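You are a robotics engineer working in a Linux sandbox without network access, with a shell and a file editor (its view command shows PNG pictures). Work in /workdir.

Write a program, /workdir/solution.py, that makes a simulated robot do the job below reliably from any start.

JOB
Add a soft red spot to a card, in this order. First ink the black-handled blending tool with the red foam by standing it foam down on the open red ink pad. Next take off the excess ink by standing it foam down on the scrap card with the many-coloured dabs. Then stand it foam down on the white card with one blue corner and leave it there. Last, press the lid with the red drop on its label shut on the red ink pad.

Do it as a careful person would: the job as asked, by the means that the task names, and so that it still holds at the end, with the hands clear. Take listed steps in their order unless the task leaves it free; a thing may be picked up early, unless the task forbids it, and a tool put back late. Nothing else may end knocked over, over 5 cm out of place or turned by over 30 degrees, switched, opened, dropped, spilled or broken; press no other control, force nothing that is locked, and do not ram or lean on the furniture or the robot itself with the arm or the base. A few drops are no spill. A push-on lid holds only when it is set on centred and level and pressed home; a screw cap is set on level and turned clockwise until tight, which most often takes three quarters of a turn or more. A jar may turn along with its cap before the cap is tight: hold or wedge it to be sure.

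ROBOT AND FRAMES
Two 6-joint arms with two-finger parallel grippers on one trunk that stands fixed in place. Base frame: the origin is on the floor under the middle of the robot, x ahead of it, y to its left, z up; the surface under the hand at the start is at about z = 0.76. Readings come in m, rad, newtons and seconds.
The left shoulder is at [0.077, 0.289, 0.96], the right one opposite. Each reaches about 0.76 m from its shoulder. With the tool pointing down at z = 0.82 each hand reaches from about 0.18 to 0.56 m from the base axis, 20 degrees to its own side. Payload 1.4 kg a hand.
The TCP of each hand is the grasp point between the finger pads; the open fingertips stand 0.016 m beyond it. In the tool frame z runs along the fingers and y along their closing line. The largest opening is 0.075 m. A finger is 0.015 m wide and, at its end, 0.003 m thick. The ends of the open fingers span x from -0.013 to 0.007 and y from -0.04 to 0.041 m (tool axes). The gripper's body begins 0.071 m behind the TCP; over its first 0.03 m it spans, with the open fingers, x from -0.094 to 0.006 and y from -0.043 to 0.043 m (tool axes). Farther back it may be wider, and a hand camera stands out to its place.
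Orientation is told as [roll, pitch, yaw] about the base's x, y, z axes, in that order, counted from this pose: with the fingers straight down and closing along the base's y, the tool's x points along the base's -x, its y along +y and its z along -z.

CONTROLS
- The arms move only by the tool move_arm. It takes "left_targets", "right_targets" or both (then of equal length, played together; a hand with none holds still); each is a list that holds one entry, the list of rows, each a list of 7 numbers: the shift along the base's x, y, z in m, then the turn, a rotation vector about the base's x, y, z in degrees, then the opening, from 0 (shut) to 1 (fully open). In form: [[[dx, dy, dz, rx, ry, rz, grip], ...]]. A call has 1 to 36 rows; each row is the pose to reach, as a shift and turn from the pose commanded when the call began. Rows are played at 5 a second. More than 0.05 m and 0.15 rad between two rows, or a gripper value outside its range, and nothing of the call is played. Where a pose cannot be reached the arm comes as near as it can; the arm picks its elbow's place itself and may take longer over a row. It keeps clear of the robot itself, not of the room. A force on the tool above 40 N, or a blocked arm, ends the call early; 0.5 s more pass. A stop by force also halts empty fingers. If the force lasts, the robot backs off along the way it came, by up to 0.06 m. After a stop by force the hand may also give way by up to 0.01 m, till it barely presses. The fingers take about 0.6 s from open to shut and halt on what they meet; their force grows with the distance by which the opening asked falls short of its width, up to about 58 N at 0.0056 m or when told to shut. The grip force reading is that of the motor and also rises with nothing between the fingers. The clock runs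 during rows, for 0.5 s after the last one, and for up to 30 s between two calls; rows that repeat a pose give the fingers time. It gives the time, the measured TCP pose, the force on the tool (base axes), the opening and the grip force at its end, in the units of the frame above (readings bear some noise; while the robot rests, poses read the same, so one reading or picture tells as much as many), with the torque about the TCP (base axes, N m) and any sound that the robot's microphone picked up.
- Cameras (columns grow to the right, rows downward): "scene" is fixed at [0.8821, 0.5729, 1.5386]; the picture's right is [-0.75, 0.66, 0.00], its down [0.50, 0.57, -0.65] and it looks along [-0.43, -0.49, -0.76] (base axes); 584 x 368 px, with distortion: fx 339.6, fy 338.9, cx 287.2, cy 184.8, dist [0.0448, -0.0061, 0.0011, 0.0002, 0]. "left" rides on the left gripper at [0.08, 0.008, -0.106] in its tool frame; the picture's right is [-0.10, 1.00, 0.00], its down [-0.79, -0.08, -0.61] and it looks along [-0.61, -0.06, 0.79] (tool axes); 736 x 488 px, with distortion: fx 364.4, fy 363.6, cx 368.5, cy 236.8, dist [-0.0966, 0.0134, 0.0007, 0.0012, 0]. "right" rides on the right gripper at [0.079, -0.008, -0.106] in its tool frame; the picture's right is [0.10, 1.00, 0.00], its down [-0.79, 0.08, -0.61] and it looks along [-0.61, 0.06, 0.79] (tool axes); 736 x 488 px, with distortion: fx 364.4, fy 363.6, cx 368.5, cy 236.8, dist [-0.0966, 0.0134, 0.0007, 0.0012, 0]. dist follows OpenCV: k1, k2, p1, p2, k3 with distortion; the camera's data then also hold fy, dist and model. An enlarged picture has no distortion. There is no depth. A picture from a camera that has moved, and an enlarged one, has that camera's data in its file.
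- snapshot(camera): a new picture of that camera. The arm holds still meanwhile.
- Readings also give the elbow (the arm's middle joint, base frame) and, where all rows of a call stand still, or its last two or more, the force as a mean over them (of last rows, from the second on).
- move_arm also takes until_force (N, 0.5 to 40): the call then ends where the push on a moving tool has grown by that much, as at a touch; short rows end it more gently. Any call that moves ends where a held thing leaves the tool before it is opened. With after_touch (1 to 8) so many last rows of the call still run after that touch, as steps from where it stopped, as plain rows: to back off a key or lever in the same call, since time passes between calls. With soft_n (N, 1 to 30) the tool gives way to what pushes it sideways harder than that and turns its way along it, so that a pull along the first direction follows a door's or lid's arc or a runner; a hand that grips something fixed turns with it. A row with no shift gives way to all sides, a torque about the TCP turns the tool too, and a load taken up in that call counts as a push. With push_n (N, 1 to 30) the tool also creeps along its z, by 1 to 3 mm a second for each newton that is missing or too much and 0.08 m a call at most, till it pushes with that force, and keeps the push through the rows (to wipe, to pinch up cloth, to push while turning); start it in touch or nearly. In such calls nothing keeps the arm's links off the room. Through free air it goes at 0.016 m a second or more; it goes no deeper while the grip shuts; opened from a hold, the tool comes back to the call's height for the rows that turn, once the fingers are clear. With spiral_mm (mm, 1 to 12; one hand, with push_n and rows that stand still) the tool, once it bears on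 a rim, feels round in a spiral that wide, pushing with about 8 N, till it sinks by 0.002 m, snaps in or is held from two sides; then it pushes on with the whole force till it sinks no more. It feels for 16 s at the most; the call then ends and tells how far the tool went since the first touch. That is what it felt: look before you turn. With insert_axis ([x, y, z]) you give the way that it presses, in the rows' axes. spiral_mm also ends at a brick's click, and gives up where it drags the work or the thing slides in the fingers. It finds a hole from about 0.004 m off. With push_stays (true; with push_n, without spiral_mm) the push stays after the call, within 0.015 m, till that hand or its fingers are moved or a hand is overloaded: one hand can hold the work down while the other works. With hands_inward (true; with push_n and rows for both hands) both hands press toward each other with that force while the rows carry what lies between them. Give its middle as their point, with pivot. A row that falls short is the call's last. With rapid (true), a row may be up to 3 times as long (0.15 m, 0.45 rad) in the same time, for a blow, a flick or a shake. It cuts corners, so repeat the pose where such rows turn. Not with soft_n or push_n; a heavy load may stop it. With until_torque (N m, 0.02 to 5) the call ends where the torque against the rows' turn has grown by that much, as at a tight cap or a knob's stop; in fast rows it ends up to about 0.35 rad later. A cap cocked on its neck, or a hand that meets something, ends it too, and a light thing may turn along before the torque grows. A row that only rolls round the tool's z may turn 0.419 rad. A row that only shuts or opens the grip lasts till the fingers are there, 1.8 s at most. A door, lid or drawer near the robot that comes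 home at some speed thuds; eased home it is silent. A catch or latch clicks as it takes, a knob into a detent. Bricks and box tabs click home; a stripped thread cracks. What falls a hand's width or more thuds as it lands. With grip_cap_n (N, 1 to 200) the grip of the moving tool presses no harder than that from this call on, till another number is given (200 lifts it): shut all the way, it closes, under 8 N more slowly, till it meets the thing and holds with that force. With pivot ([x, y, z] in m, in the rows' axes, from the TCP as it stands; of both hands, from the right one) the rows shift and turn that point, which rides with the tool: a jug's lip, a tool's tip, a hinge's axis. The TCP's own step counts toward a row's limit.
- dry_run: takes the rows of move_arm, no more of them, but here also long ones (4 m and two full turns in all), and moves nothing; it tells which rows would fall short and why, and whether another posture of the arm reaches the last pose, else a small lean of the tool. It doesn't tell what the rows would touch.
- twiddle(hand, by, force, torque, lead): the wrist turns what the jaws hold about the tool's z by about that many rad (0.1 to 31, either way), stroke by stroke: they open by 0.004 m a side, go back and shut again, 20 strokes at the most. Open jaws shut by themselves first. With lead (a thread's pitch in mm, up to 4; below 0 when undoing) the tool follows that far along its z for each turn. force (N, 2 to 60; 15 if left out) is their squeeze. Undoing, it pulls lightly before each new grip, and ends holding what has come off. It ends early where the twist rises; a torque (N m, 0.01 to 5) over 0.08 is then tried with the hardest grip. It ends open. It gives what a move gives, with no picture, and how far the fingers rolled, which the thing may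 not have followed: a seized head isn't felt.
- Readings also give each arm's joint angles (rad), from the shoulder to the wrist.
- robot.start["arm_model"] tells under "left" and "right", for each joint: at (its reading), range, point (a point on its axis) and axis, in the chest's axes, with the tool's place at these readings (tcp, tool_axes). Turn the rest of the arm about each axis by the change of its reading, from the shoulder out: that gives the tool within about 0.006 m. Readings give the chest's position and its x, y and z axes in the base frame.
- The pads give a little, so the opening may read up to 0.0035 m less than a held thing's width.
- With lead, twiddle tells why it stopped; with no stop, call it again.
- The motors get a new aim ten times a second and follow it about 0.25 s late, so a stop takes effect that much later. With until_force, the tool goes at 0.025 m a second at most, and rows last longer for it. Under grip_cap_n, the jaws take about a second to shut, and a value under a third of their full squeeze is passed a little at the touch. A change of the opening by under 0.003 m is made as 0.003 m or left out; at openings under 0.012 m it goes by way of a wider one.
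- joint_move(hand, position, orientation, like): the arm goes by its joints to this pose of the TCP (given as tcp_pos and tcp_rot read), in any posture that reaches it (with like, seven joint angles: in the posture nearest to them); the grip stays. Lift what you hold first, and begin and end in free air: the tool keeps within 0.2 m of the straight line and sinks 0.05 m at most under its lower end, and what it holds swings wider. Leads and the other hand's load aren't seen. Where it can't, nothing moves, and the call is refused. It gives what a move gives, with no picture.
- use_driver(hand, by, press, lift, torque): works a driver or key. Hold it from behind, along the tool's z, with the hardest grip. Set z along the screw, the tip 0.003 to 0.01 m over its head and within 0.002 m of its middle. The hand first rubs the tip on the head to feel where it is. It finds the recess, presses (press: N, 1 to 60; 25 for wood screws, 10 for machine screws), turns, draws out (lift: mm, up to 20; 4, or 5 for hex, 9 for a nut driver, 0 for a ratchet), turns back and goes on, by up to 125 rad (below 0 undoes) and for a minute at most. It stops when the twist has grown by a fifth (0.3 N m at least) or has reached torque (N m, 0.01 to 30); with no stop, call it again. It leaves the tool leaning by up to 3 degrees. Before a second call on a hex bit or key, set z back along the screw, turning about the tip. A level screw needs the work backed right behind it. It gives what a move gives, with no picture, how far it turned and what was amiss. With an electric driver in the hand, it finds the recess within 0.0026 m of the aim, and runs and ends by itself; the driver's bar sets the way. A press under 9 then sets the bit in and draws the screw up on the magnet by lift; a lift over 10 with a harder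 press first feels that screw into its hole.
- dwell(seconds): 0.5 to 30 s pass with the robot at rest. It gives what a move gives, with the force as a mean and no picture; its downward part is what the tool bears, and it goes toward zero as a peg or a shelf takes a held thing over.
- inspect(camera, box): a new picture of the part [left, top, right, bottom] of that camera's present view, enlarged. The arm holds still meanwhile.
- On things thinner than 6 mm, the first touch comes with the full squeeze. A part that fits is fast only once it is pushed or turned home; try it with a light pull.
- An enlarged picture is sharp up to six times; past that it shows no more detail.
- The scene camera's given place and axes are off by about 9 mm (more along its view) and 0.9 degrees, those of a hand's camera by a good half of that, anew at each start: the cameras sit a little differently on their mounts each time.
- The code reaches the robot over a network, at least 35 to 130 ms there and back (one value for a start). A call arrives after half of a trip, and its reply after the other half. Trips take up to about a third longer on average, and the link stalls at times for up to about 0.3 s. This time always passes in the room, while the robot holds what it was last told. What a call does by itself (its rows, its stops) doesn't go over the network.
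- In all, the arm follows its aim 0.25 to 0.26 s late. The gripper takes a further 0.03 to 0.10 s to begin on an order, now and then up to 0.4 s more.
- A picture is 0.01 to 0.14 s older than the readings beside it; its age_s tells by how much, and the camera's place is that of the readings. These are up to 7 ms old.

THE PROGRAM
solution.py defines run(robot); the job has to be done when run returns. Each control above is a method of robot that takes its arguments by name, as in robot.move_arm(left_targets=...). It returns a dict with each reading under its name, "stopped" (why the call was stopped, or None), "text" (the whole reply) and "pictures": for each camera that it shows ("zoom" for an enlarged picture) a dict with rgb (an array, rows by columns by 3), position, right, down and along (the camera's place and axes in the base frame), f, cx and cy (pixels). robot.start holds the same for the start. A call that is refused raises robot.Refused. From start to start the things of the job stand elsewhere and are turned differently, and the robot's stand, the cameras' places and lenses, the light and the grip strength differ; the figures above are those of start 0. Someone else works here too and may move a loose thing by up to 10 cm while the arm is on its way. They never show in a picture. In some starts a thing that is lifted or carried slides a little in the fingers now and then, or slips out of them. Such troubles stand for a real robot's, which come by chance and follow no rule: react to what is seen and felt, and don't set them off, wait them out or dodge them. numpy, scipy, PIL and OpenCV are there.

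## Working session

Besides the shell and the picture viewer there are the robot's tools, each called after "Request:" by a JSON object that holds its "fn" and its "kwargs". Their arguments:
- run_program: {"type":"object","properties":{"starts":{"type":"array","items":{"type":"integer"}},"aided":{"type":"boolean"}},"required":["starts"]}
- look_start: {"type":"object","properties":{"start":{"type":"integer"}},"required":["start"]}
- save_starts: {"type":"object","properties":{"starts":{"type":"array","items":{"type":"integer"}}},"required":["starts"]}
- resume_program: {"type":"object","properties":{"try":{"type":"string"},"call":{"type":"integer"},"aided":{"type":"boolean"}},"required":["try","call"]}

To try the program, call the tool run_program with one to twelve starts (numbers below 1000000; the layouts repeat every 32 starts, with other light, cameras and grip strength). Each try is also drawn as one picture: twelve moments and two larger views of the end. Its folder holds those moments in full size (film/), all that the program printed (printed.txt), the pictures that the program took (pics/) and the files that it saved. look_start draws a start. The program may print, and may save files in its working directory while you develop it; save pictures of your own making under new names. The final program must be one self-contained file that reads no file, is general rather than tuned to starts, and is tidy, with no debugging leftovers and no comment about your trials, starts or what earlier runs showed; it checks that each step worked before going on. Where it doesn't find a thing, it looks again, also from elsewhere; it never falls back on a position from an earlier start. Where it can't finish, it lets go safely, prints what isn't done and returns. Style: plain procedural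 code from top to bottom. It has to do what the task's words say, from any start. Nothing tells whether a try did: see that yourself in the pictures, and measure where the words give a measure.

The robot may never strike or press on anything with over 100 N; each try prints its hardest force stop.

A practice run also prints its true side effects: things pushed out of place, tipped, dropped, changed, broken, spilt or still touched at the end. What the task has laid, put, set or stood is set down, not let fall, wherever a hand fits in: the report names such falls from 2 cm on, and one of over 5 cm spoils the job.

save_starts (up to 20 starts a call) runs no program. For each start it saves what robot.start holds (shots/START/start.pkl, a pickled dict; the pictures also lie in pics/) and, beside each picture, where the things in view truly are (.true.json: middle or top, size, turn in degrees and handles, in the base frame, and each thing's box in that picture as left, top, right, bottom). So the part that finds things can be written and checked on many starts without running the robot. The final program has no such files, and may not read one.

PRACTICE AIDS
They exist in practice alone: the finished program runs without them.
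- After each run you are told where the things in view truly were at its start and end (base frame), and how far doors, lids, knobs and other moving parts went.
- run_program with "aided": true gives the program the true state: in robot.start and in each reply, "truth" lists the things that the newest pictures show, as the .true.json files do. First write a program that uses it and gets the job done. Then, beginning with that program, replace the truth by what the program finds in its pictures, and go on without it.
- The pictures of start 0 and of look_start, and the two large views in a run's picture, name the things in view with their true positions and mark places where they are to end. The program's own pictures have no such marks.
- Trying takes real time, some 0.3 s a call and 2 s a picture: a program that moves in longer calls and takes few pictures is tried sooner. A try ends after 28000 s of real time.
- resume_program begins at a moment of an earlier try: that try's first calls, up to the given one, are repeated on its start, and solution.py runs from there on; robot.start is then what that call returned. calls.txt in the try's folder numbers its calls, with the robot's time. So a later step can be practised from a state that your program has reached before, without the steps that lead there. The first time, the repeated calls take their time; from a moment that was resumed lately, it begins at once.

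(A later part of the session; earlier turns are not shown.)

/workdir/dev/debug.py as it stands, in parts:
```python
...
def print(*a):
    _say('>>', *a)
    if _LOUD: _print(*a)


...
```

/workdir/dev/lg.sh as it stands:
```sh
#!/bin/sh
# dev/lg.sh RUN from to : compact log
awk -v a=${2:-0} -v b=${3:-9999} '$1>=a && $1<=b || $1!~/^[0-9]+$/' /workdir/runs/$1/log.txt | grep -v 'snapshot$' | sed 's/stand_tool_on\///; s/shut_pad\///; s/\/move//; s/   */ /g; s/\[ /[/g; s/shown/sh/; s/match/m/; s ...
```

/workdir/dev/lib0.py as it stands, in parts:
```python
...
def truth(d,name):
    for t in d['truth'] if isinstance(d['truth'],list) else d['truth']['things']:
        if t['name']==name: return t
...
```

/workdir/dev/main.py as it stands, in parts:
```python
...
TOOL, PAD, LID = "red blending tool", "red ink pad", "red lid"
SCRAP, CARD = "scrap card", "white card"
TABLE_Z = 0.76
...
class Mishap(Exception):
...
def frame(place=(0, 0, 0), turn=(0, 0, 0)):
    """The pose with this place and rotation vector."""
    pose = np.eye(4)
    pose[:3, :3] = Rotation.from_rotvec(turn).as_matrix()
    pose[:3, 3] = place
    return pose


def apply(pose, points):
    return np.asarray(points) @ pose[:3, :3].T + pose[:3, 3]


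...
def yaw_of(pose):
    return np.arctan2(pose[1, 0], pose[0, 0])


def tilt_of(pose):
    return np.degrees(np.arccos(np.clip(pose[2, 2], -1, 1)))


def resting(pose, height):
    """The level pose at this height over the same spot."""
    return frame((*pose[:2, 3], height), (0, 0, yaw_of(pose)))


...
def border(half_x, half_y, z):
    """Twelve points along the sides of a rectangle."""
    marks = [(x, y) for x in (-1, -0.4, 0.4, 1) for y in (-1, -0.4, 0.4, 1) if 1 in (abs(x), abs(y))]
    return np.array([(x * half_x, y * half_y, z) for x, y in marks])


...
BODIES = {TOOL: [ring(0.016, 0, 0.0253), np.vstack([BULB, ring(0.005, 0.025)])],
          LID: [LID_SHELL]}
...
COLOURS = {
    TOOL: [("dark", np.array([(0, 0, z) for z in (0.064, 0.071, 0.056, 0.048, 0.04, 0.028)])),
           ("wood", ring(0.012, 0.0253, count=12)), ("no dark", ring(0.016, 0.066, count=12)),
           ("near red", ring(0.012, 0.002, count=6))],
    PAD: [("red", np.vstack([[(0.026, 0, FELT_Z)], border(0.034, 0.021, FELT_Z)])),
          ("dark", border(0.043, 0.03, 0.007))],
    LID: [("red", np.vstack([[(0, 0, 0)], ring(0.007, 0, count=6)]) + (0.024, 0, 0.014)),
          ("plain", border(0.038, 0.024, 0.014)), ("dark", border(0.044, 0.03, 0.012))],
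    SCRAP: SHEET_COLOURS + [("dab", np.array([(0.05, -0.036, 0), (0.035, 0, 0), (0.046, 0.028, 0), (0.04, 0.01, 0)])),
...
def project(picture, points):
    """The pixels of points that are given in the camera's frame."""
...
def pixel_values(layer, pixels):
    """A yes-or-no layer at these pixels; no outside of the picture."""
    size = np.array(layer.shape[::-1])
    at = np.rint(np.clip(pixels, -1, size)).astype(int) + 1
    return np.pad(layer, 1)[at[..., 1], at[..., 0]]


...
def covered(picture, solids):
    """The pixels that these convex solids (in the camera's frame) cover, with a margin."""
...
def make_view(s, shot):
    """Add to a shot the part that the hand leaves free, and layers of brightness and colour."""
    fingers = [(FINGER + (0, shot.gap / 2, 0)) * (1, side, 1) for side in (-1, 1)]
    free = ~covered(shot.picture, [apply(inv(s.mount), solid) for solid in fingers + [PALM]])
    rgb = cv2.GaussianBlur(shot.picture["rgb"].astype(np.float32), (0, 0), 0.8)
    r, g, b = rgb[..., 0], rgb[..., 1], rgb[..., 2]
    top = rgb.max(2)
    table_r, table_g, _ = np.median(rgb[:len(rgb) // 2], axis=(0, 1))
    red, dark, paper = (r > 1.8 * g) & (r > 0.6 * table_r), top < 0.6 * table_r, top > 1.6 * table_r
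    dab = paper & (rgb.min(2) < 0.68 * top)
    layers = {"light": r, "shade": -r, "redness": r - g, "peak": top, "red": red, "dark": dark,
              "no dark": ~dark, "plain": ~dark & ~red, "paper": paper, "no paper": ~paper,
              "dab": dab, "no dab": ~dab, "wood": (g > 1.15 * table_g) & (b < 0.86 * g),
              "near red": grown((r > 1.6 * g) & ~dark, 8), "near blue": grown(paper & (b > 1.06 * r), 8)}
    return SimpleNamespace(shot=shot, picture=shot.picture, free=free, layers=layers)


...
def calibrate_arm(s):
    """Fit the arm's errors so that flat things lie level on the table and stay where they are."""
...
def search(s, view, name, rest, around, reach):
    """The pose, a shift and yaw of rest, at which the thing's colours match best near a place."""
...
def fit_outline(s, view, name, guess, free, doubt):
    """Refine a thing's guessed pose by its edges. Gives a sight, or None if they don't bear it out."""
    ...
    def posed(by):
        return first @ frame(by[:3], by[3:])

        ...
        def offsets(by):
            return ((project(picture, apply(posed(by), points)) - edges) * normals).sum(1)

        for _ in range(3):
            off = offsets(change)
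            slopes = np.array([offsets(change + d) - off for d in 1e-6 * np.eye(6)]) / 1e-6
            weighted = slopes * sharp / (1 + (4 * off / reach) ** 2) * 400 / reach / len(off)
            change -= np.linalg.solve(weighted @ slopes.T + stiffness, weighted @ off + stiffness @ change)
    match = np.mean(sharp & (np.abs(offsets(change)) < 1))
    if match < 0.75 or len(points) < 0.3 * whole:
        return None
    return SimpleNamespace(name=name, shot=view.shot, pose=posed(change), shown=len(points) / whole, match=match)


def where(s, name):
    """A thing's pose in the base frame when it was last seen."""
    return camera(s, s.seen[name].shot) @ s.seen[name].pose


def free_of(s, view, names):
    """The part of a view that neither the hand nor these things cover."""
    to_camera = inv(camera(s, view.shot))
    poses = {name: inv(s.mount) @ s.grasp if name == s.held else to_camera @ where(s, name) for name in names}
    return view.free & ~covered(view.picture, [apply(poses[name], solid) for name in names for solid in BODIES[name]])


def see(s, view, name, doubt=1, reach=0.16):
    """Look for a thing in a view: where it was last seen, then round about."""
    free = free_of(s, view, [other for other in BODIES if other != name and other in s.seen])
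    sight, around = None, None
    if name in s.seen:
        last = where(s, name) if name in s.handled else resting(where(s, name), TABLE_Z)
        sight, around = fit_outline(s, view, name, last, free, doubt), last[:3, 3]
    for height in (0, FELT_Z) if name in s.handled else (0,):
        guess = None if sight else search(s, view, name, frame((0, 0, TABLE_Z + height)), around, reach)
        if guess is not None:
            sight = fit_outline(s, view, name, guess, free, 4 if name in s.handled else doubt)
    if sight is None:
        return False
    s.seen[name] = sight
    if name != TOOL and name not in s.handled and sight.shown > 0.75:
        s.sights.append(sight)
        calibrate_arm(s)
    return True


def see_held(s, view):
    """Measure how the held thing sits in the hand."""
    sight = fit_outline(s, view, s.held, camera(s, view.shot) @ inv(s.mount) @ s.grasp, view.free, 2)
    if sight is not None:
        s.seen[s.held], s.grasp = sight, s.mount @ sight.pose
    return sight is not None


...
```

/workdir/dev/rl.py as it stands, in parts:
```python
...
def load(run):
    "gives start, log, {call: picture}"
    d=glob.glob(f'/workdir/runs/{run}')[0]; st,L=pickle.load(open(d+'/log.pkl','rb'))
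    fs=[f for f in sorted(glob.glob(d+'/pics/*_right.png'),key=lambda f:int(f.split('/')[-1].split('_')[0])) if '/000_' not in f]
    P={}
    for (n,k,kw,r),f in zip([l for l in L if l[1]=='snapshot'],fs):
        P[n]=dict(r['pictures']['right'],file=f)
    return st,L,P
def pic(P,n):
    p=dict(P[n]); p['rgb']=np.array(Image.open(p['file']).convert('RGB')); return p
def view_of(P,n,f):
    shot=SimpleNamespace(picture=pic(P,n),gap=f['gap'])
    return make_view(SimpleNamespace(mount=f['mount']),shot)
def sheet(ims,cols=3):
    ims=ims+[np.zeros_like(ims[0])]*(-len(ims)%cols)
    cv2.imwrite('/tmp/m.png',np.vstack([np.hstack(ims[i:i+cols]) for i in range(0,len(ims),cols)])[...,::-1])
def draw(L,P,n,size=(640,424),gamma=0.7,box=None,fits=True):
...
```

```bash
cd /workdir; dev/lg.sh 012_start6 10 55; for n in 2 4 5; do echo == $n; grep 'no fit' runs/012_start$n/log.txt | sed 's/   */ /g'; done
```

```text
 11 transfer/pick/set_grip t14 tip [329.9 -123.1 216.8] d [0 0 0] F [-2. -2. -1.] gap 52.0 0N 
 12 transfer/pick/hover/travel t16 tip [437.8 -347.8 119.6] d [103.2 -230.9 -100.8] F [-1. 1. 1.] gap 52.0 0N 
 13 transfer/pick/hover/settle t17 tip [441. -352.4 105.1] d [0.9 -7. -13.9] F [0. 2. 1.] gap 52.0 0N 
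 14 tool [439.1 -364.2 -0.6] yaw 11.5 tilt 0.9 sh 1.00 m 0.98 | true [438. -363. 42.] y10.0 t0
 15 transfer/pick/lower t19 tip [439.9 -363. 79.9] d [-1.7 -10.9 -25. ] F [-0. 1. 2.] gap 52.0 0N 
 16 transfer/pick/lower t20 tip [436.7 -365.3 53.5] d [-0.7 -1.2 -25. ] F [-3. 1. 2.] gap 52.0 0N 
 17 transfer/pick/lower t22 tip [439. -365.4 36.7] d [2.5 1.1 -17.2] F [0. 0. 2.] gap 52.0 0N 
 18 tool [436.1 -363.4 1.1] yaw 9.4 tilt 0.5 sh 1.00 m 0.92 | true [438. -363. 42.] y10.0 t0
 19 transfer/pick/lower t23 tip [435.2 -364.3 29.3] d [-2.6 2.4 -8. ] F [1. -0. 2.] gap 52.0 0N 
 20 transfer/pick/lower t24 tip [436.6 -364.2 21.7] d [0.8 0.9 -8. ] F [-1. -0. 3.] gap 52.0 0N 
 21 transfer/pick/lower t25 tip [437. -363.9 13.2] d [-0.5 0.8 -8. ] F [0. 0. 2.] gap 52.0 0N 
 22 transfer/pick/lower t26 tip [435.9 -363. 7.9] d [-0.9 0.5 -5.2] F [0. -1. 2.] gap 52.0 0N 
 23 tool [434.9 -361.2 2. ] yaw 10.7 tilt 0.5 sh 0.80 m 0.99 | true [438. -363. 42.] y10.0 t0
 24 transfer/pick/set_grip t28 tip [434.6 -362.9 5.7] d [0 0 0] F [-2. 1. 2.] gap 30.3 20N {'grip_cap_n': 22} 
 25 tool [434.3 -363.2 2.6] yaw 10.0 tilt 1.2 sh 0.68 m 1.00 inhand [1.2 0.1 22.1] | true [438. -364. 42.] y10.0 t0
 26 transfer/carry_over/settle t30 tip [430.4 -360.3 35.2] d [1. 1.7 35.5] F [-1. -0. -2.] gap 30.3 20N 
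 27 transfer/glance_at t32 tip [392.2 -252.1 43.5] d [-41.7 109.8 6. ] F [2. -0. -2.] gap 30.3 20N 
 28 tool [392. -251.9 40.7] yaw 27.9 tilt 0.4 sh 0.68 m 1.00 inhand [1.2 -0. 22.2] | true [397. -255. 80.] y28.0 t1
 28 pad [385.8 -243.3 -1. ] yaw -98.3 tilt 0.6 sh 0.37 m 1.00 | true [386. -246. 8.] y-98.0 t0
 29 transfer/carry_over/settle t33 tip [385.5 -243.2 40.4] d [-6.1 8.4 -2.7] F [2. 0. -0.] gap 30.3 20N 
 30 tool [385.2 -243.1 37.4] yaw 28.7 tilt 0.2 sh 0.68 m 1.00 inhand [1.2 0.1 22. ] | true [390. -246. 77.] y29.0 t1
 31 transfer/set_down/lower t34 tip [389.1 -242.5 37.2] d [0.7 -0.2 -10. ] F [-1. -0. 2.] gap 30.3 20N 
 32 transfer/set_down/lower t36 tip [385.9 -242.9 25.6] d [-2.7 -0.7 -10. ] F [-1. -0. 1.] gap 30.3 21N 
 33 transfer/set_down/lower t36 tip [385.8 -243.6 21.7] d [0.2 -0.4 -3.8] F [0. 1. 1.] gap 30.3 20N 
 34 transfer/set_down/push t40 tip [389.8 -242.9 20.8] d [0 0 0] F [-0. 0. 5.] gap 30.3 20N {'push_n': 2, 'insert_axis': [0, 0, -1]} 
 35 tool [389.4 -242.7 17.8] yaw 28.8 tilt 0.9 sh 0.68 m 1.00 inhand [1.2 0.1 22. ] | true [395. -245. 58.] y29.0 t0
 36 transfer/let_go/set_grip t42 tip [386.6 -243.9 16.5] d [0 0 0] F [-1. 0. 1.] gap 52.4 0N 
 37 transfer/let_go/rise t44 tip [383.3 -244.7 107.9] d [0. 0. 100.6] F [-0. 0. -2.] gap 52.4 0N 
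 38 tool [395.1 -242.4 16.7] yaw 27.7 tilt 0.9 sh 0.53 m 1.00 | true [394. -245. 58.] y29.0 t0
 38 no fit pad [385.8 -243.3 0. ]
 38 no fit pad [389.5 -241.1 -0. ]
 39 locate/find/set_grip t45 tip [383.4 -244.4 108.7] d [0 0 0] F [-0. 0. -2.] gap 75.1 0N 
 40 locate/find/travel t47 tip [274.1 -269.6 234.8] d [-107.7 -24.6 122.2] F [0. -0. -2.] gap 75.1 0N 
 41 no fit pad [385.8 -243.3 0. ]
 41 no fit pad [389.5 -244.6 -0. ]
 42 locate/find/travel t49 tip [329. -124.4 222.2] d [54.2 148.9 -14.9] F [-3. -3. -2.] gap 75.1 0N 
 43 no fit pad [385.8 -243.3 0. ]
 43 no fit pad [394. -238. 0.]
 44 locate/find/travel t52 tip [329.3 -408.4 217.6] d [-0.7 -294.5 -2.5] F [-2. 0. -2.] gap 75.1 0N 
 45 no fit pad [385.8 -243.3 0. ]
 45 no fit pad [393. -248.1 -0. ]
 46 locate/find/travel t54 tip [396.4 -265.1 217.1] d [67.3 147.6 1.3] F [-3. -2. -2.] gap 75.1 0N 
 47 no fit pad [385.8 -243.3 0. ]
 48 locate/find/travel t56 tip [248.9 -471.9 204.7] d [-148.4 -215.3 -16.6] F [-2. 3. -1.] gap 75.1 0N 
 49 no fit pad [385.8 -243.3 0. ]
 49 no fit pad [386. -251.6 -0. ]
 50 locate/find/travel t59 tip [216.7 -215.7 200.7] d [-26.1 274.4 -4.9] F [-3. -2. -1.] gap 75.1 0N 
 51 no fit pad [385.8 -243.3 0. ]
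 51 no fit pad [384.5 -242.4 0. ]
 52 locate/find/travel t62 tip [417.5 -426.9 194. ] d [191.7 -223.9 -1.9] F [-4. 2. -2.] gap 75.1 0N 
 53 no fit pad [385.8 -243.3 0. ]
 54 locate/find/travel t65 tip [420. -68.7 204.1] d [3.4 362.1 5.6] F [-4. -3. -3.] gap 75.1 0N 
 55 no fit pad [385.8 -243.3 0. ]
 55 >> Not done: ink the tool; blot it on the scrap card; stand it on the white card; shut the ink pad (not found: pad).
== 2
 11 no fit red lid [428.5 -57.1 0. ]
 11 no fit red blending tool [ 356.1 -305.2 0. ]
 11 no fit scrap card [ 503.9 -456.2 0. ]
 11 no fit red blending tool [ 354.3 -305.6 0. ]
 11 no fit scrap card [ 501.3 -458.1 0. ]
 11 no fit red ink pad [ 420.6 -181. 0. ]
 11 no fit red lid [423.4 -57.1 0. ]
 11 no fit red blending tool [ 354.3 -305.6 0. ]
== 4
 9 no fit red ink pad [ 315.2 -209.1 0. ]
 9 no fit red lid [415.1 -51.3 0. ]
 9 no fit red ink pad [ 315.6 -209.2 0. ]
 9 no fit scrap card [ 503.2 -457.6 0. ]
 36 no fit red blending tool [ 319.7 -210.1 17.9]
 39 no fit red blending tool [ 320.1 -210.4 41.4]
== 5
 9 no fit red lid [417.8 -52.4 0. ]
 9 no fit scrap card [ 505.6 -456.6 0. ]
 11 no fit scrap card [ 504.3 -457.9 0. ]
 11 no fit red ink pad [ 418.1 -182.7 0. ]
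 11 no fit red lid [424.4 -58.6 0. ]
 13 no fit white card [ 594.5 -222.5 0. ]
 62 no fit scrap card [ 493.3 -450.4 0. ]
 62 no fit scrap card [ 508. -451.7 0. ]
 64 no fit scrap card [ 493.3 -450.4 0. ]
 66 no fit scrap card [ 493.3 -450.4 0. ]
113 no fit red ink pad [ 425.8 -178.7 0. ]
```

```bash
cd /workdir; cat dev/rl.py | head -40; python3 dev/rl.py 012_start6 38 41 43 45
```

```text
import sys,glob,pickle; sys.path.insert(0,'/workdir/dev')
import main as M; from main import *
from PIL import Image
np.set_printoptions(precision=1,suppress=True,linewidth=200)
def load(run):
    "gives start, log, {call: picture}"
    d=glob.glob(f'/workdir/runs/{run}')[0]; st,L=pickle.load(open(d+'/log.pkl','rb'))
    fs=[f for f in sorted(glob.glob(d+'/pics/*_right.png'),key=lambda f:int(f.split('/')[-1].split('_')[0])) if '/000_' not in f]
    P={}
    for (n,k,kw,r),f in zip([l for l in L if l[1]=='snapshot'],fs):
        P[n]=dict(r['pictures']['right'],file=f)
    return st,L,P
def pic(P,n):
    p=dict(P[n]); p['rgb']=np.array(Image.open(p['file']).convert('RGB')); return p
def view_of(P,n,f):
    shot=SimpleNamespace(picture=pic(P,n),gap=f['gap'])
    return make_view(SimpleNamespace(mount=f['mount']),shot)
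def sheet(ims,cols=3):
    ims=ims+[np.zeros_like(ims[0])]*(-len(ims)%cols)
    cv2.imwrite('/tmp/m.png',np.vstack([np.hstack(ims[i:i+cols]) for i in range(0,len(ims),cols)])[...,::-1])
def draw(L,P,n,size=(640,424),gamma=0.7,box=None,fits=True):
    p=pic(P,n); im=(255*(p['rgb']/255.)**gamma).astype(np.uint8)
    x0,y0,x1,y1=box or (0,0,736,488); z=size[0]/(x1-x0)
    im=cv2.warpAffine(im,np.array([[z,0,-z*x0],[0,z,-z*y0]]),size,flags=cv2.INTER_CUBIC)
    for m,k,name,f in L:
        if m==n and k=='fit' and fits:
            v=view_of(P,n,f); pose=f['pose'] if f['pose'] is not None else f['guess']
            for layer,pts,rt in OUTLINES[name]:
                _,u,_=outline(p,pose,pts,rt)
                for a,ok in zip(u,pixel_values(v.free,u)):
                    if np.abs(a).max()<3000: cv2.circle(im,tuple(np.round((a-(x0,y0))*z).astype(int).tolist()),1,((0,255,0) if f['pose'] is not None else (255,0,255)) if ok else (90,90,255),-1)
    cv2.putText(im,str(n),(4,16),0,0.5,(255,255,0)); return im
if __name__=='__main__':
    st,L,P=load(sys.argv[1]); a=sys.argv[2:]
    box=None; fits=True
    if a[0]=='raw': fits=False; a=a[1:]
    if ',' in a[0]: box=tuple(map(int,a[0].split(','))); a=a[1:]
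    sheet([draw(L,P,int(n),box=box,fits=fits) for n in a],3 if len(a)>4 else 2)
```

View /tmp/m.png

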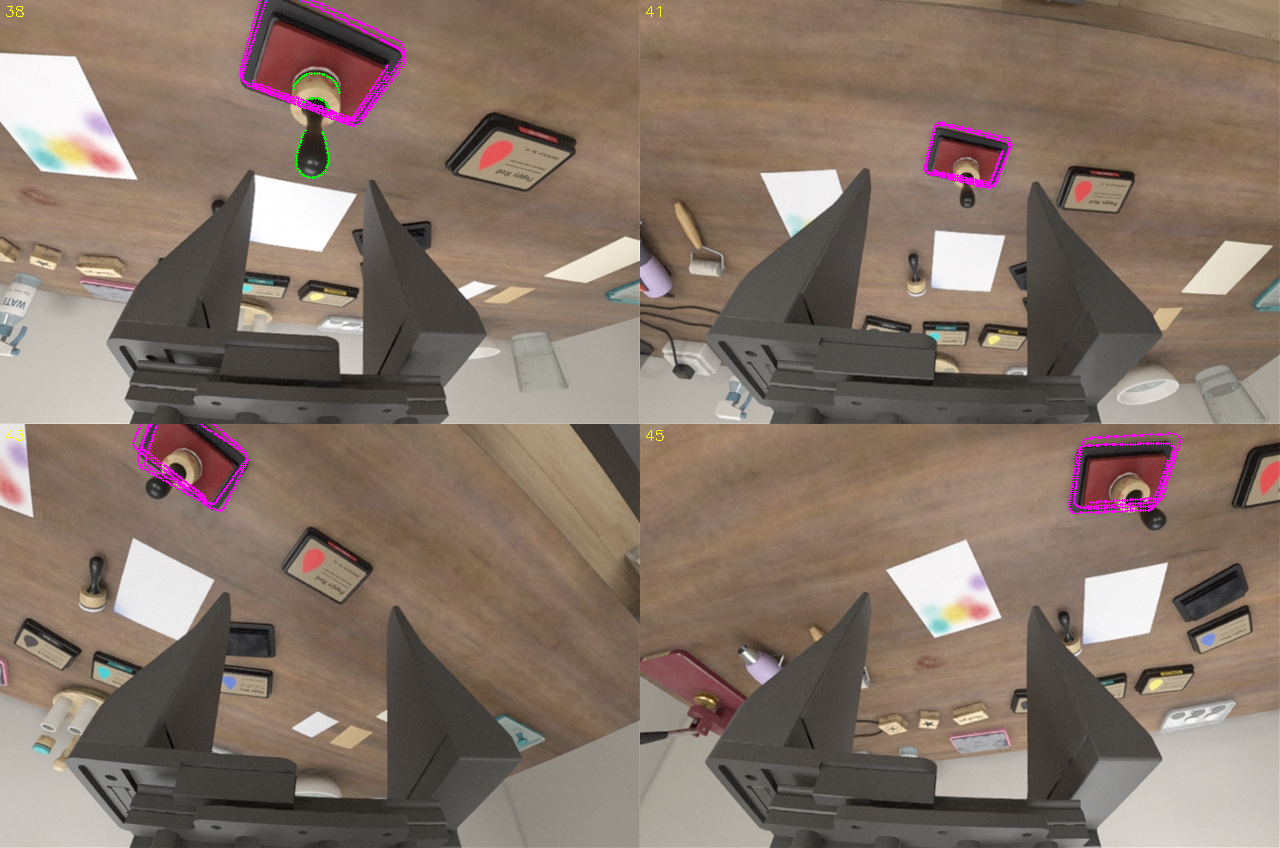

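```bash
cd /workdir; cat dev/refit.py; cat > dev/why.py <<'EOF'
import sys; sys.path.insert(0,'/workdir/dev')
from rl import *
import inspect
src=inspect.getsource(M.fit_outline).replace("    if match < 0.75 or","    DBG.append((posed(change), match, len(points)/whole, points, edges, sharp, offsets(change), [len(p[0]) for p in parts]))\n    if match < 0.75 or")
M.DBG=[]; exec(src,M.__dict__)
run,key=sys.argv[1:3]; name=dict(t=TOOL,p=PAD,l=LID,s=SCRAP,c=CARD)[key]
st,L,P=load(run); ims=[]
for n in map(int,sys.argv[3:]):
    fs=[(nm,f) for m,k,nm,f in L if m==n and k=='fit']
    for nm,f in fs:
        if nm!=name: continue
        v=view_of(P,n,f); s=SimpleNamespace()
        M.camera=lambda s,shot: f['camera']
        solids=[apply(g['pose'],b) for o,g in fs if o!=name and o in BODIES and g['pose'] is not None for b in BODIES[o]]
        if not solids and name not in BODIES:
            prev=[g for m,k,o,g in L if k=='fit' and m<=n and o==TOOL and g['pose'] is not None][-1]
            solids=[apply(inv(f['camera'])@prev['camera']@prev['pose'],b) for b in BODIES[TOOL]]
        M.DBG.clear(); M.fit_outline(s,v,name,f['camera']@f['guess'],v.free&~covered(v.picture,solids),f['doubt'])
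        if not M.DBG: print(n,'few sharp'); continue
        pose,match,shown,pts,edges,sharp,off,cnt=M.DBG[0]; W=f['camera']@pose
        print(n,(W[:3,3]-(0,0,.76))*1000,'yaw %.1f tilt %.1f match %.2f shown %.2f'%(np.degrees(yaw_of(W)),tilt_of(W),match,shown),[(c,round(float(a.mean()),2),round(float((np.abs(b)<1).mean()),2)) for c,a,b in zip(cnt,np.split(sharp,np.cumsum(cnt)[:-1]),np.split(off,np.cumsum(cnt)[:-1])) if c])
        u=project(v.picture,apply(pose,pts)); c=(u.min(0)+u.max(0))/2; h=(u.max(0)-u.min(0)).max()*0.6; z=500/(2*h)
        im=cv2.warpAffine((255*(v.picture['rgb']/255.)**.7).astype(np.uint8),np.array([[z,0,-z*(c[0]-h)],[0,z,-z*(c[1]-h)]]),(500,500),flags=cv2.INTER_CUBIC)
        for a,e,sh,o in zip(u,edges,sharp,off):
            cv2.circle(im,tuple(np.round((a-c+h)*z).astype(int).tolist()),2,(0,255,0) if sh and abs(o)<1 else (255,255,0) if sh else (0,200,255),-1)
        cv2.putText(im,str(n),(4,16),0,0.5,(255,255,0)); ims.append(im)
sheet(ims[:6],3)
EOF
python3 dev/why.py 012_start6 p 38 41 45
```

```text
import sys; sys.path.insert(0,'/workdir/dev')
from rl import *
st,L,P=load(sys.argv[1]); name={'t':TOOL,'p':PAD,'l':LID,'s':SCRAP,'c':CARD}[sys.argv[2]]
for n,k,nm,f in L:
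    if k=='fit' and nm==name and n>12:
        v=view_of(P,n,f); M.camera=lambda s,sh:f['camera']
        s=M.fit_outline(None,v,name,f['camera']@f['guess'],v.free,f['doubt'])
        if s is None: print(n,None); continue
        W=f['camera']@s.pose
        print(n,(W[:3,3]-(0,0,.76))*1000,'tilt %.1f shown %.2f match %.2f'%(tilt_of(W),s.shown,s.match),(f['mount']@s.pose)[:3,3]*1000)
38 [ 390.7 -242.8    0.7] yaw -97.8 tilt 1.1 match 0.98 shown 0.76 [(41, 1.0, 0.93), (140, 1.0, 0.99)]
38 [ 390.7 -242.8    0.7] yaw 82.2 tilt 1.1 match 0.98 shown 0.76 [(41, 1.0, 0.93), (140, 1.0, 0.99)]
41 [ 391.8 -244.6   -1.2] yaw -98.0 tilt 1.1 match 1.00 shown 0.80 [(22, 1.0, 1.0), (80, 1.0, 1.0)]
41 [ 391.8 -244.6   -1.2] yaw 82.0 tilt 1.1 match 1.00 shown 0.80 [(22, 1.0, 1.0), (80, 1.0, 1.0)]
45 [ 393.1 -247.5   -3.7] yaw -97.7 tilt 0.6 match 0.99 shown 0.74 [(23, 1.0, 1.0), (97, 0.99, 0.99)]
45 [ 393.1 -247.5   -3.7] yaw 82.3 tilt 0.6 match 0.99 shown 0.74 [(23, 1.0, 1.0), (97, 0.99, 0.99)]
```

View /tmp/m.png

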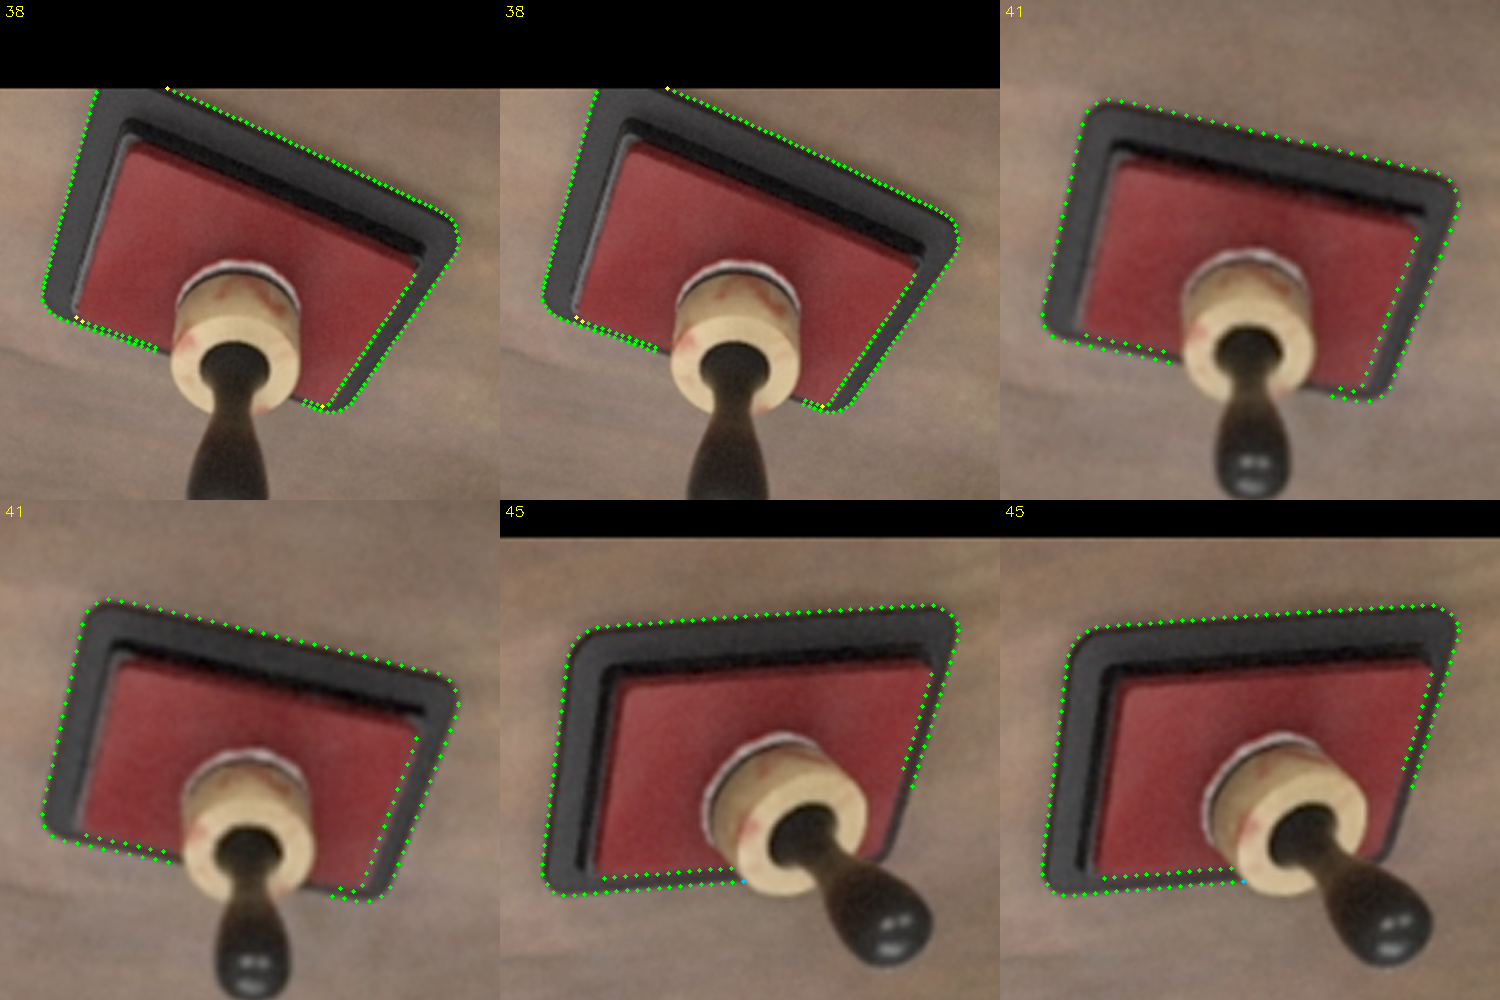

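```bash
cd /workdir; dev/lg.sh 012_start6 0 10; python3 dev/rl.py 012_start6 raw 3 5 7 9
```

```text
 1 park_left t3 tip [214. -513.8 200.2] d [0 0 0] F [-0. 0. 1.] gap 75.1 0N 
 2 survey t5 tip [264.8 -266.7 229.1] d [56. 243.5 29.8] F [-4. -2. -3.] gap 75.1 0N 
 4 survey t7 tip [329.1 -422.6 222.6] d [61.9 -152.1 -9.3] F [-4. 2. -2.] gap 75.1 0N 
 6 survey t9 tip [403. -262.2 222.5] d [67.4 161. -3.3] F [-2. -1. -2.] gap 75.1 0N 
 8 survey t11 tip [331.8 -118.2 216.2] d [-67.9 142.2 -1.7] F [-4. -5. -2.] gap 75.1 0N 
 9 no fit white card [575.8 -253.8 -0. ]
 9 pad [399.8 -250. 1.6] yaw 79.9 tilt 1.4 sh 1.00 m 0.99 | true [386. -246. 8.] y-98.0 t0
 9 lid [393.8 -248. -1.4] yaw 79.6 tilt 5.3 sh 1.00 m 0.87 | true [420. -60. 7.] y-90.0 t0
 9 scrap card [508.7 -477. 8.6] yaw 6.3 tilt 2.3 sh 1.00 m 1.00 | true [500. -460. 1.] yNone tNone
 9 white card [600.7 -241.3 1.5] yaw -1.8 tilt 1.1 sh 0.97 m 1.00 | true [589. -223. 1.] yNone tNone
 9 no fit pad [390.8 -248.8 0. ]
 9 pad [397.8 -255.6 -5. ] yaw -99.7 tilt 0.9 sh 0.34 m 1.00 | true [386. -246. 8.] y-98.0 t0
 9 no fit lid [390. -248.8 0. ]
 9 tool [450.2 -375. -8.8] yaw 10.0 tilt 1.5 sh 1.00 m 0.86 | true [438. -363. 42.] y10.0 t0
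 9 no fit scrap card [502.8 -473.4 0. ]
 9 scrap card [500.7 -457.6 1.9] yaw 6.5 tilt 1.2 sh 0.67 m 1.00 | true [500. -460. 1.] yNone tNone
 9 no fit white card [599.3 -240.7 0. ]
 9 white card [597.1 -225.1 4.1] yaw -1.7 tilt 1.1 sh 1.00 m 0.99 | true [589. -223. 1.] yNone tNone
 9 no fit pad [391.7 -251.8 0. ]
 9 lid [392. -244.3 -5.5] yaw 83.0 tilt 9.3 sh 0.39 m 0.88 | true [420. -60. 7.] y-90.0 t0
 9 tool [444.7 -362.5 -5.4] yaw 11.8 tilt 0.9 sh 1.00 m 0.93 | true [438. -363. 42.] y10.0 t0
 9 no fit scrap card [502.2 -457.4 0. ]
 9 white card [588.3 -216.8 -0.3] yaw -0.3 tilt 1.0 sh 0.84 m 0.99 | true [589. -223. 1.] yNone tNone
 9 no fit pad [390.7 -250.2 0. ]
 9 no fit pad [384.5 -238.9 0. ]
 9 lid [383.4 -239.7 1.2] yaw 81.9 tilt 8.6 sh 0.76 m 0.83 | true [420. -60. 7.] y-90.0 t0
 9 tool [438.7 -355.1 -1.2] yaw 5.6 tilt 0.8 sh 0.75 m 1.00 | true [438. -363. 42.] y10.0 t0
```

View /tmp/m.png

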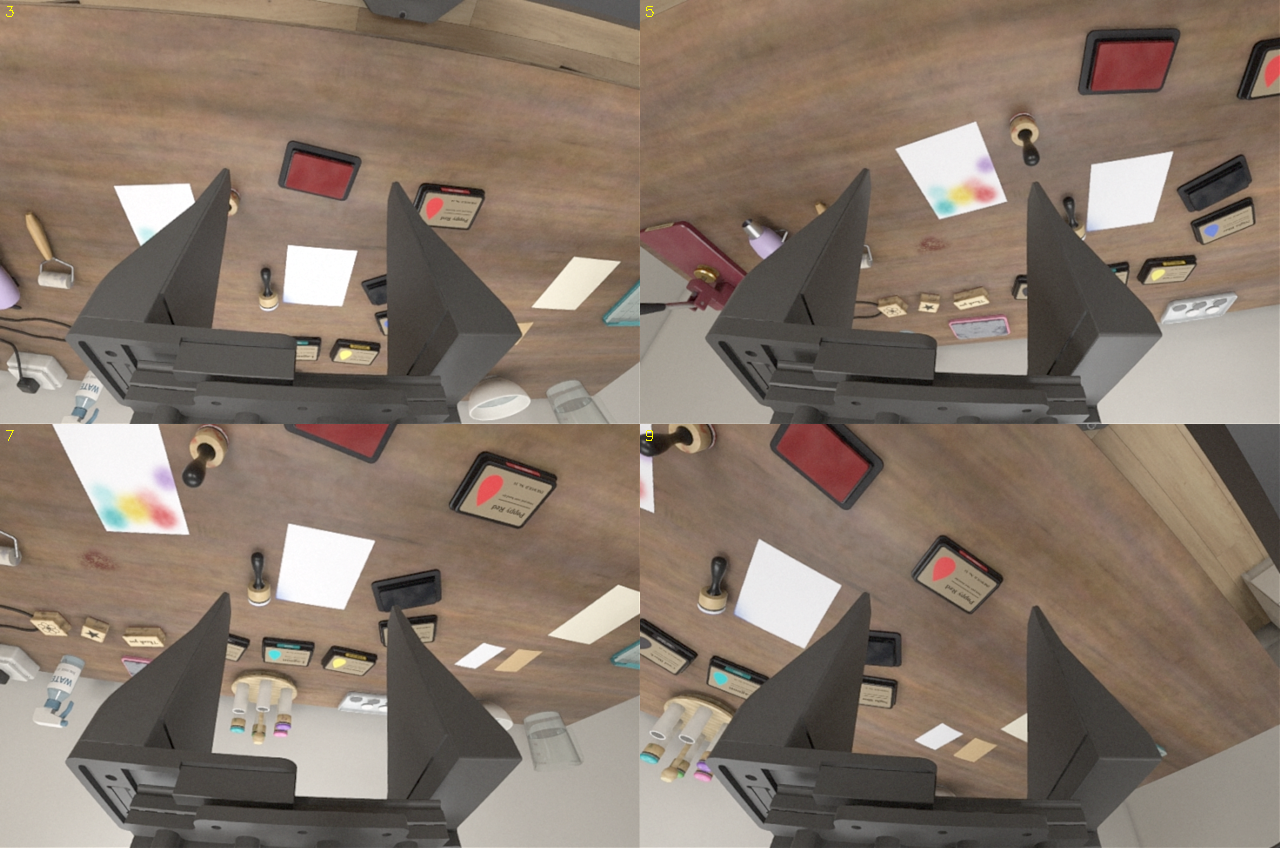

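```bash
cd /workdir; python3 - <<'EOF'
p='/workdir/dev/main.py'; t=open(p).read()
t=t.replace('''          ("plain", border(0.038, 0.024, 0.014)), ("dark", border(0.044, 0.03, 0.012))],''',
'''          ("plain", border(0.036, 0.022, 0.014)), ("no red", border(0.013, 0.014, 0.014) - (0.015, 0, 0)),
          ("dark", border(0.044, 0.03, 0.012))],''')
t=t.replace('''"no dark": ~dark, "plain"''','''"no dark": ~dark, "no red": ~red, "plain"''')
t=t.replace('''def where(s, name):''','''def has_colours(view, sight, free):
    """Whether a sighted thing has its colours, as far as they show."""
    for colour, points in COLOURS[sight.name]:
        pixels = project(view.picture, apply(sight.pose, points))
        shown = pixel_values(view.layers[colour], pixels)[pixel_values(free, pixels)]
        if len(shown) > 3 and shown.mean() < 0.5:
            return False
    return True


def where(s, name):''')
old=t[t.index('def see(s, view, name'):t.index('def see_held')]
new='''def guesses(s, view, name, reach):
    """Poses at which to expect a thing: where it was last seen, then where its colours show."""
    around = None
    if name in s.seen:
        last = where(s, name) if name in s.handled else resting(where(s, name), TABLE_Z)
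        around = last[:3, 3]
        yield last, False
    for height in (0, FELT_Z) if name in s.handled else (0,):
        guess = search(s, view, name, frame((0, 0, TABLE_Z + height)), around, reach)
        if guess is not None:
            yield guess, name in s.handled


def see(s, view, name, doubt=1, reach=0.16):
    """Look for a thing in a view, within reach of where it was last seen. True if it shows."""
    free = free_of(s, view, [other for other in BODIES if other != name and other in s.seen])
    for guess, strayed in guesses(s, view, name, reach):
        sight = fit_outline(s, view, name, guess, free, 4 if strayed else doubt)
        if sight and (name == TOOL or has_colours(view, sight, free)):
            s.seen[name] = sight
            if name != TOOL and name not in s.handled and sight.shown > 0.75:
                s.sights.append(sight)
                calibrate_arm(s)
            return True
    return False


'''
t=t.replace(old,new)
open(p,'w').write(t)
EOF
cat > dev/fp.py <<'EOF'
"""search + fit without any prior in every logged picture, against the truth. usage: fp.py run-glob [names]"""
import sys; sys.path.insert(0,'/workdir/dev')
from rl import *
import os, collections
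TN={TOOL:'blending tool for red ink',PAD:'red ink pad',LID:'red ink pad lid',SCRAP:'scrap card with trial dabs',CARD:'white card with a blue corner'}
def one(run):
    st,L,P=load(run); out=[]; T={}; cnt=collections.Counter()
    fits=[(m,nm,f) for m,k,nm,f in L if k=='fit']
    if not fits: return run,out,cnt
    mount=fits[0][2]['mount']; gap=.075; surv=fits[0][0]
    for n,k,kw,r in L:
        if k=='fit': continue
        for t in r.get('truth') or []: T[t['name']]=t
        gap=r.get('right_finger_gap',gap)
        if k!='snapshot' or n not in P: continue
        here=[f for m,nm,f in fits if m==n]
        if n<=surv:
            p=P[n]; cam=None
            for m,nm,f in fits:
                if m==surv and np.linalg.norm(f['camera'][:3,3]-p['position'])<.045: cam=f['camera']
            if cam is None: continue
        elif here: cam=here[-1]['camera']
        else: continue
        if cam[2,3]<1.0: continue
        v=view_of(P,n,dict(gap=gap,mount=mount)); M.camera=lambda s,shot: cam
        for name in TN:
            if TN[name] not in T: continue
            c=np.array(T[TN[name]]['centre']); res='none'
            free=v.free
            if name!=TOOL and TN[TOOL] in T:
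                free=free&~covered(v.picture,[apply(inv(cam)@frame(np.array(T[TN[TOOL]]['centre'])-(0,0,.042)),b*(1.3,1.3,1)) for b in BODIES[TOOL]])
            for h in ((0,FELT_Z) if name in BODIES else (0,)):
                g=M.search(None,v,name,frame((0,0,TABLE_Z+h)),None,1)
                if g is None: continue
                s=M.fit_outline(None,v,name,g,free,4)
                d=np.linalg.norm(((cam@s.pose if s else g)[:3,3]-c)[:2])
                if s is None: res='nofit' if d<.035 else 'none'; continue
                if name!=TOOL and not M.has_colours(v,s,free): res='nocolour' if d<.035 else 'none'; continue
                res='ok' if d<.035 else 'WRONG'; break
            u=project(v.picture,apply(inv(cam),c+np.array([(0,0,0),(.05,.04,0),(-.05,.04,0),(.05,-.04,0),(-.05,-.04,0)])*(0.5 if name==TOOL else 1)))
            full=pixel_values(v.free,u).all() and np.linalg.norm(apply(inv(cam),c))<.5
            if res=='WRONG' or full: cnt[name,res]+=1
            if res=='WRONG' or (full and res!='ok'): out.append((n,name,res))
    return run,out,cnt
if __name__=='__main__':
    from multiprocessing import Pool
    runs=[os.path.basename(d) for a in sys.argv[1:] for d in sorted(glob.glob('/workdir/runs/'+a)) if os.path.exists(d+'/log.pkl')]
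    tot=collections.Counter()
    for run,out,cnt in Pool(2).imap(one,runs):
        tot+=cnt
        if out: print(run,out)
    print(sorted(tot.items()))
EOF
export OMP_NUM_THREADS=1; time python3 dev/fp.py '012*' '010*' '008*'
```

```text
012_start2 [(105, 'red blending tool', 'none'), (143, 'red ink pad', 'none'), (143, 'scrap card', 'WRONG'), (143, 'white card', 'nofit'), (158, 'red ink pad', 'none'), (158, 'scrap card', 'WRONG'), (158, 'white card', 'nofit'), (161, 'red blending tool', 'none'), (162, 'red blending tool', 'none')]
012_start4 [(152, 'red ink pad', 'none'), (152, 'scrap card', 'WRONG'), (155, 'red blending tool', 'none'), (156, 'red blending tool', 'none')]
012_start5 [(5, 'red blending tool', 'none'), (115, 'red blending tool', 'none'), (165, 'red ink pad', 'none'), (168, 'red blending tool', 'none'), (169, 'red blending tool', 'none')]
010_start1 [(12, 'red blending tool', 'none')]
010_start2 [(56, 'red ink pad', 'none')]
010_start3 [(3, 'red blending tool', 'none'), (5, 'red blending tool', 'none'), (5, 'white card', 'WRONG')]
008_start0 [(3, 'red blending tool', 'none'), (5, 'red blending tool', 'none'), (7, 'white card', 'WRONG'), (115, 'red blending tool', 'none'), (142, 'red blending tool', 'none')]
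008_start3 [(3, 'red blending tool', 'none'), (5, 'red blending tool', 'none'), (5, 'white card', 'WRONG'), (72, 'red blending tool', 'none'), (75, 'red blending tool', 'none'), (141, 'red blending tool', 'none'), (144, 'red blending tool', 'none'), (181, 'red blending tool', 'none'), (183, 'red blending tool', 'none'), (193, 'red blending tool', 'none'), (195, 'red blending tool', 'none'), (198, 'red blending tool', 'none'), (200, 'red blending tool', 'none'), (239, 'red blending tool', 'none'), (239, 'red ink pad', 'none'), (239, 'white card', 'nofit')]
[(('red blending tool', 'none'), 29), (('red blending tool', 'ok'), 19), (('red ink pad', 'none'), 6), (('red ink pad', 'ok'), 32), (('red lid', 'ok'), 32), (('scrap card', 'WRONG'), 3), (('scrap card', 'ok'), 24), (('white card', 'WRONG'), 3), (('white card', 'nofit'), 3), (('white card', 'ok'), 36)]
real	0m24.990s
user	0m42.442s
sys	0m0.338s
```

```bash
cd /workdir; cat > dev/show.py <<'EOF'
"show.py run:call ... raw pictures"
import sys; sys.path.insert(0,'/workdir/dev')
from rl import *
ims=[];C={}
for a in sys.argv[1:]:
    r,n,*b=a.split(':'); C.setdefault(r,load(r)); st,L,P=C[r]
    ims.append(draw(L,P,int(n),fits=False,gamma=1,box=tuple(map(int,b[0].split(','))) if b else None))
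sheet(ims,3 if len(ims)>4 else 2)
EOF
python3 dev/show.py 012_start2:143 012_start2:161 010_start3:5 008_start0:7 012_start5:5 008_start3:72
```

```text
(no output)
```

View /tmp/m.png

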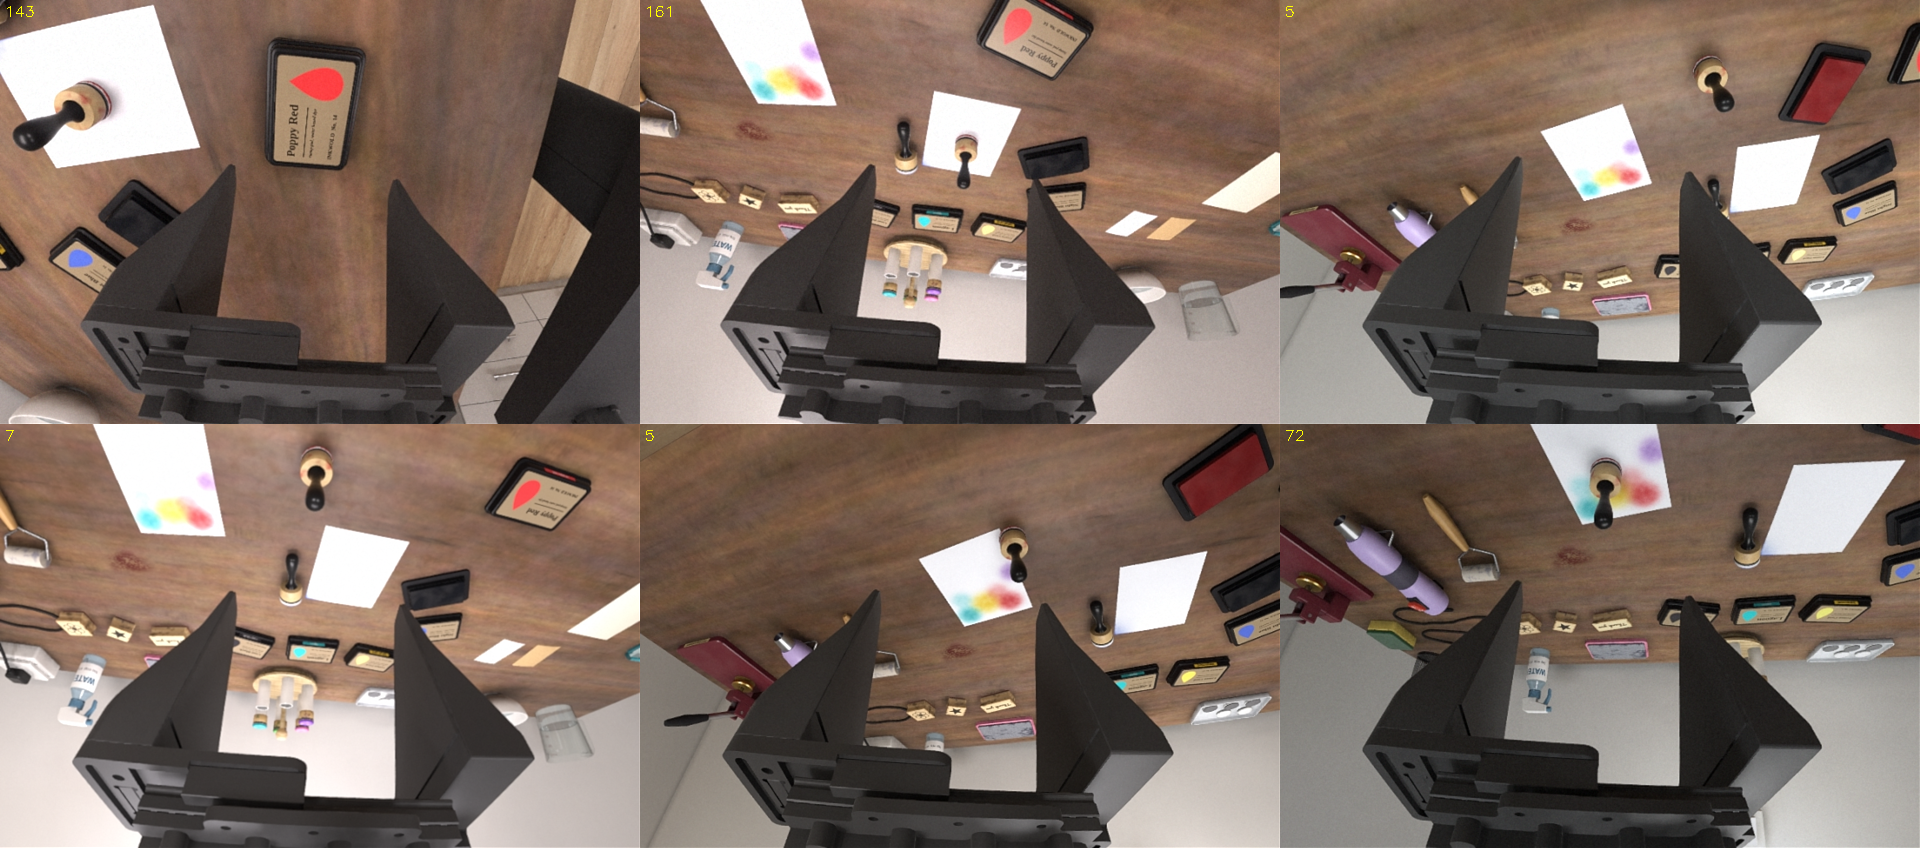

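```bash
cd /workdir; cat > dev/crops.py <<'EOF'
"crops of a thing in the logged fits: crops.py key half_mm run-glob [max call]"
import sys,os; sys.path.insert(0,'/workdir/dev')
from rl import *
key,half=sys.argv[1],float(sys.argv[2])/1000; name=dict(t=TOOL,p=PAD,l=LID,s=SCRAP,c=CARD)[key]
ims=[]
for d in [d for a in sys.argv[3:] for d in sorted(glob.glob('/workdir/runs/'+a))]:
    st,L,P=load(os.path.basename(d)); fits=[(m,f) for m,k,nm,f in L if k=='fit' and nm==name and f['pose'] is not None]
    surv=[m for m,k,nm,f in L if k=='fit'][0]; got=0
    for m,f in fits:
        if f['camera'][2,3]<0.98 or f['held']: continue
        n=m if m>surv else min([k for k in P if k<=surv],key=lambda k:np.linalg.norm(f['camera'][:3,3]-P[k]['position']))
        p=pic(P,n); c=project(p,apply(f['pose'],(0,0,.015 if key=='t' else 0))); h=half*p['f']/np.linalg.norm(f['pose'][:3,3]); z=160/(2*h)
        im=cv2.warpAffine(p['rgb'],np.array([[z,0,-z*(c[0]-h)],[0,z,-z*(c[1]-h)]]),(160,160),flags=cv2.INTER_CUBIC)
        cv2.putText(im,d.split('/')[-1].replace('_start','s')+':%d'%n,(2,10),0,0.35,(0,255,0)); ims.append(im); got+=1
        if got>=6: break
sheet(ims,10)
EOF
python3 dev/crops.py t 30 '012*' '008*' '010_start1'
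```

```text
(no output)
```

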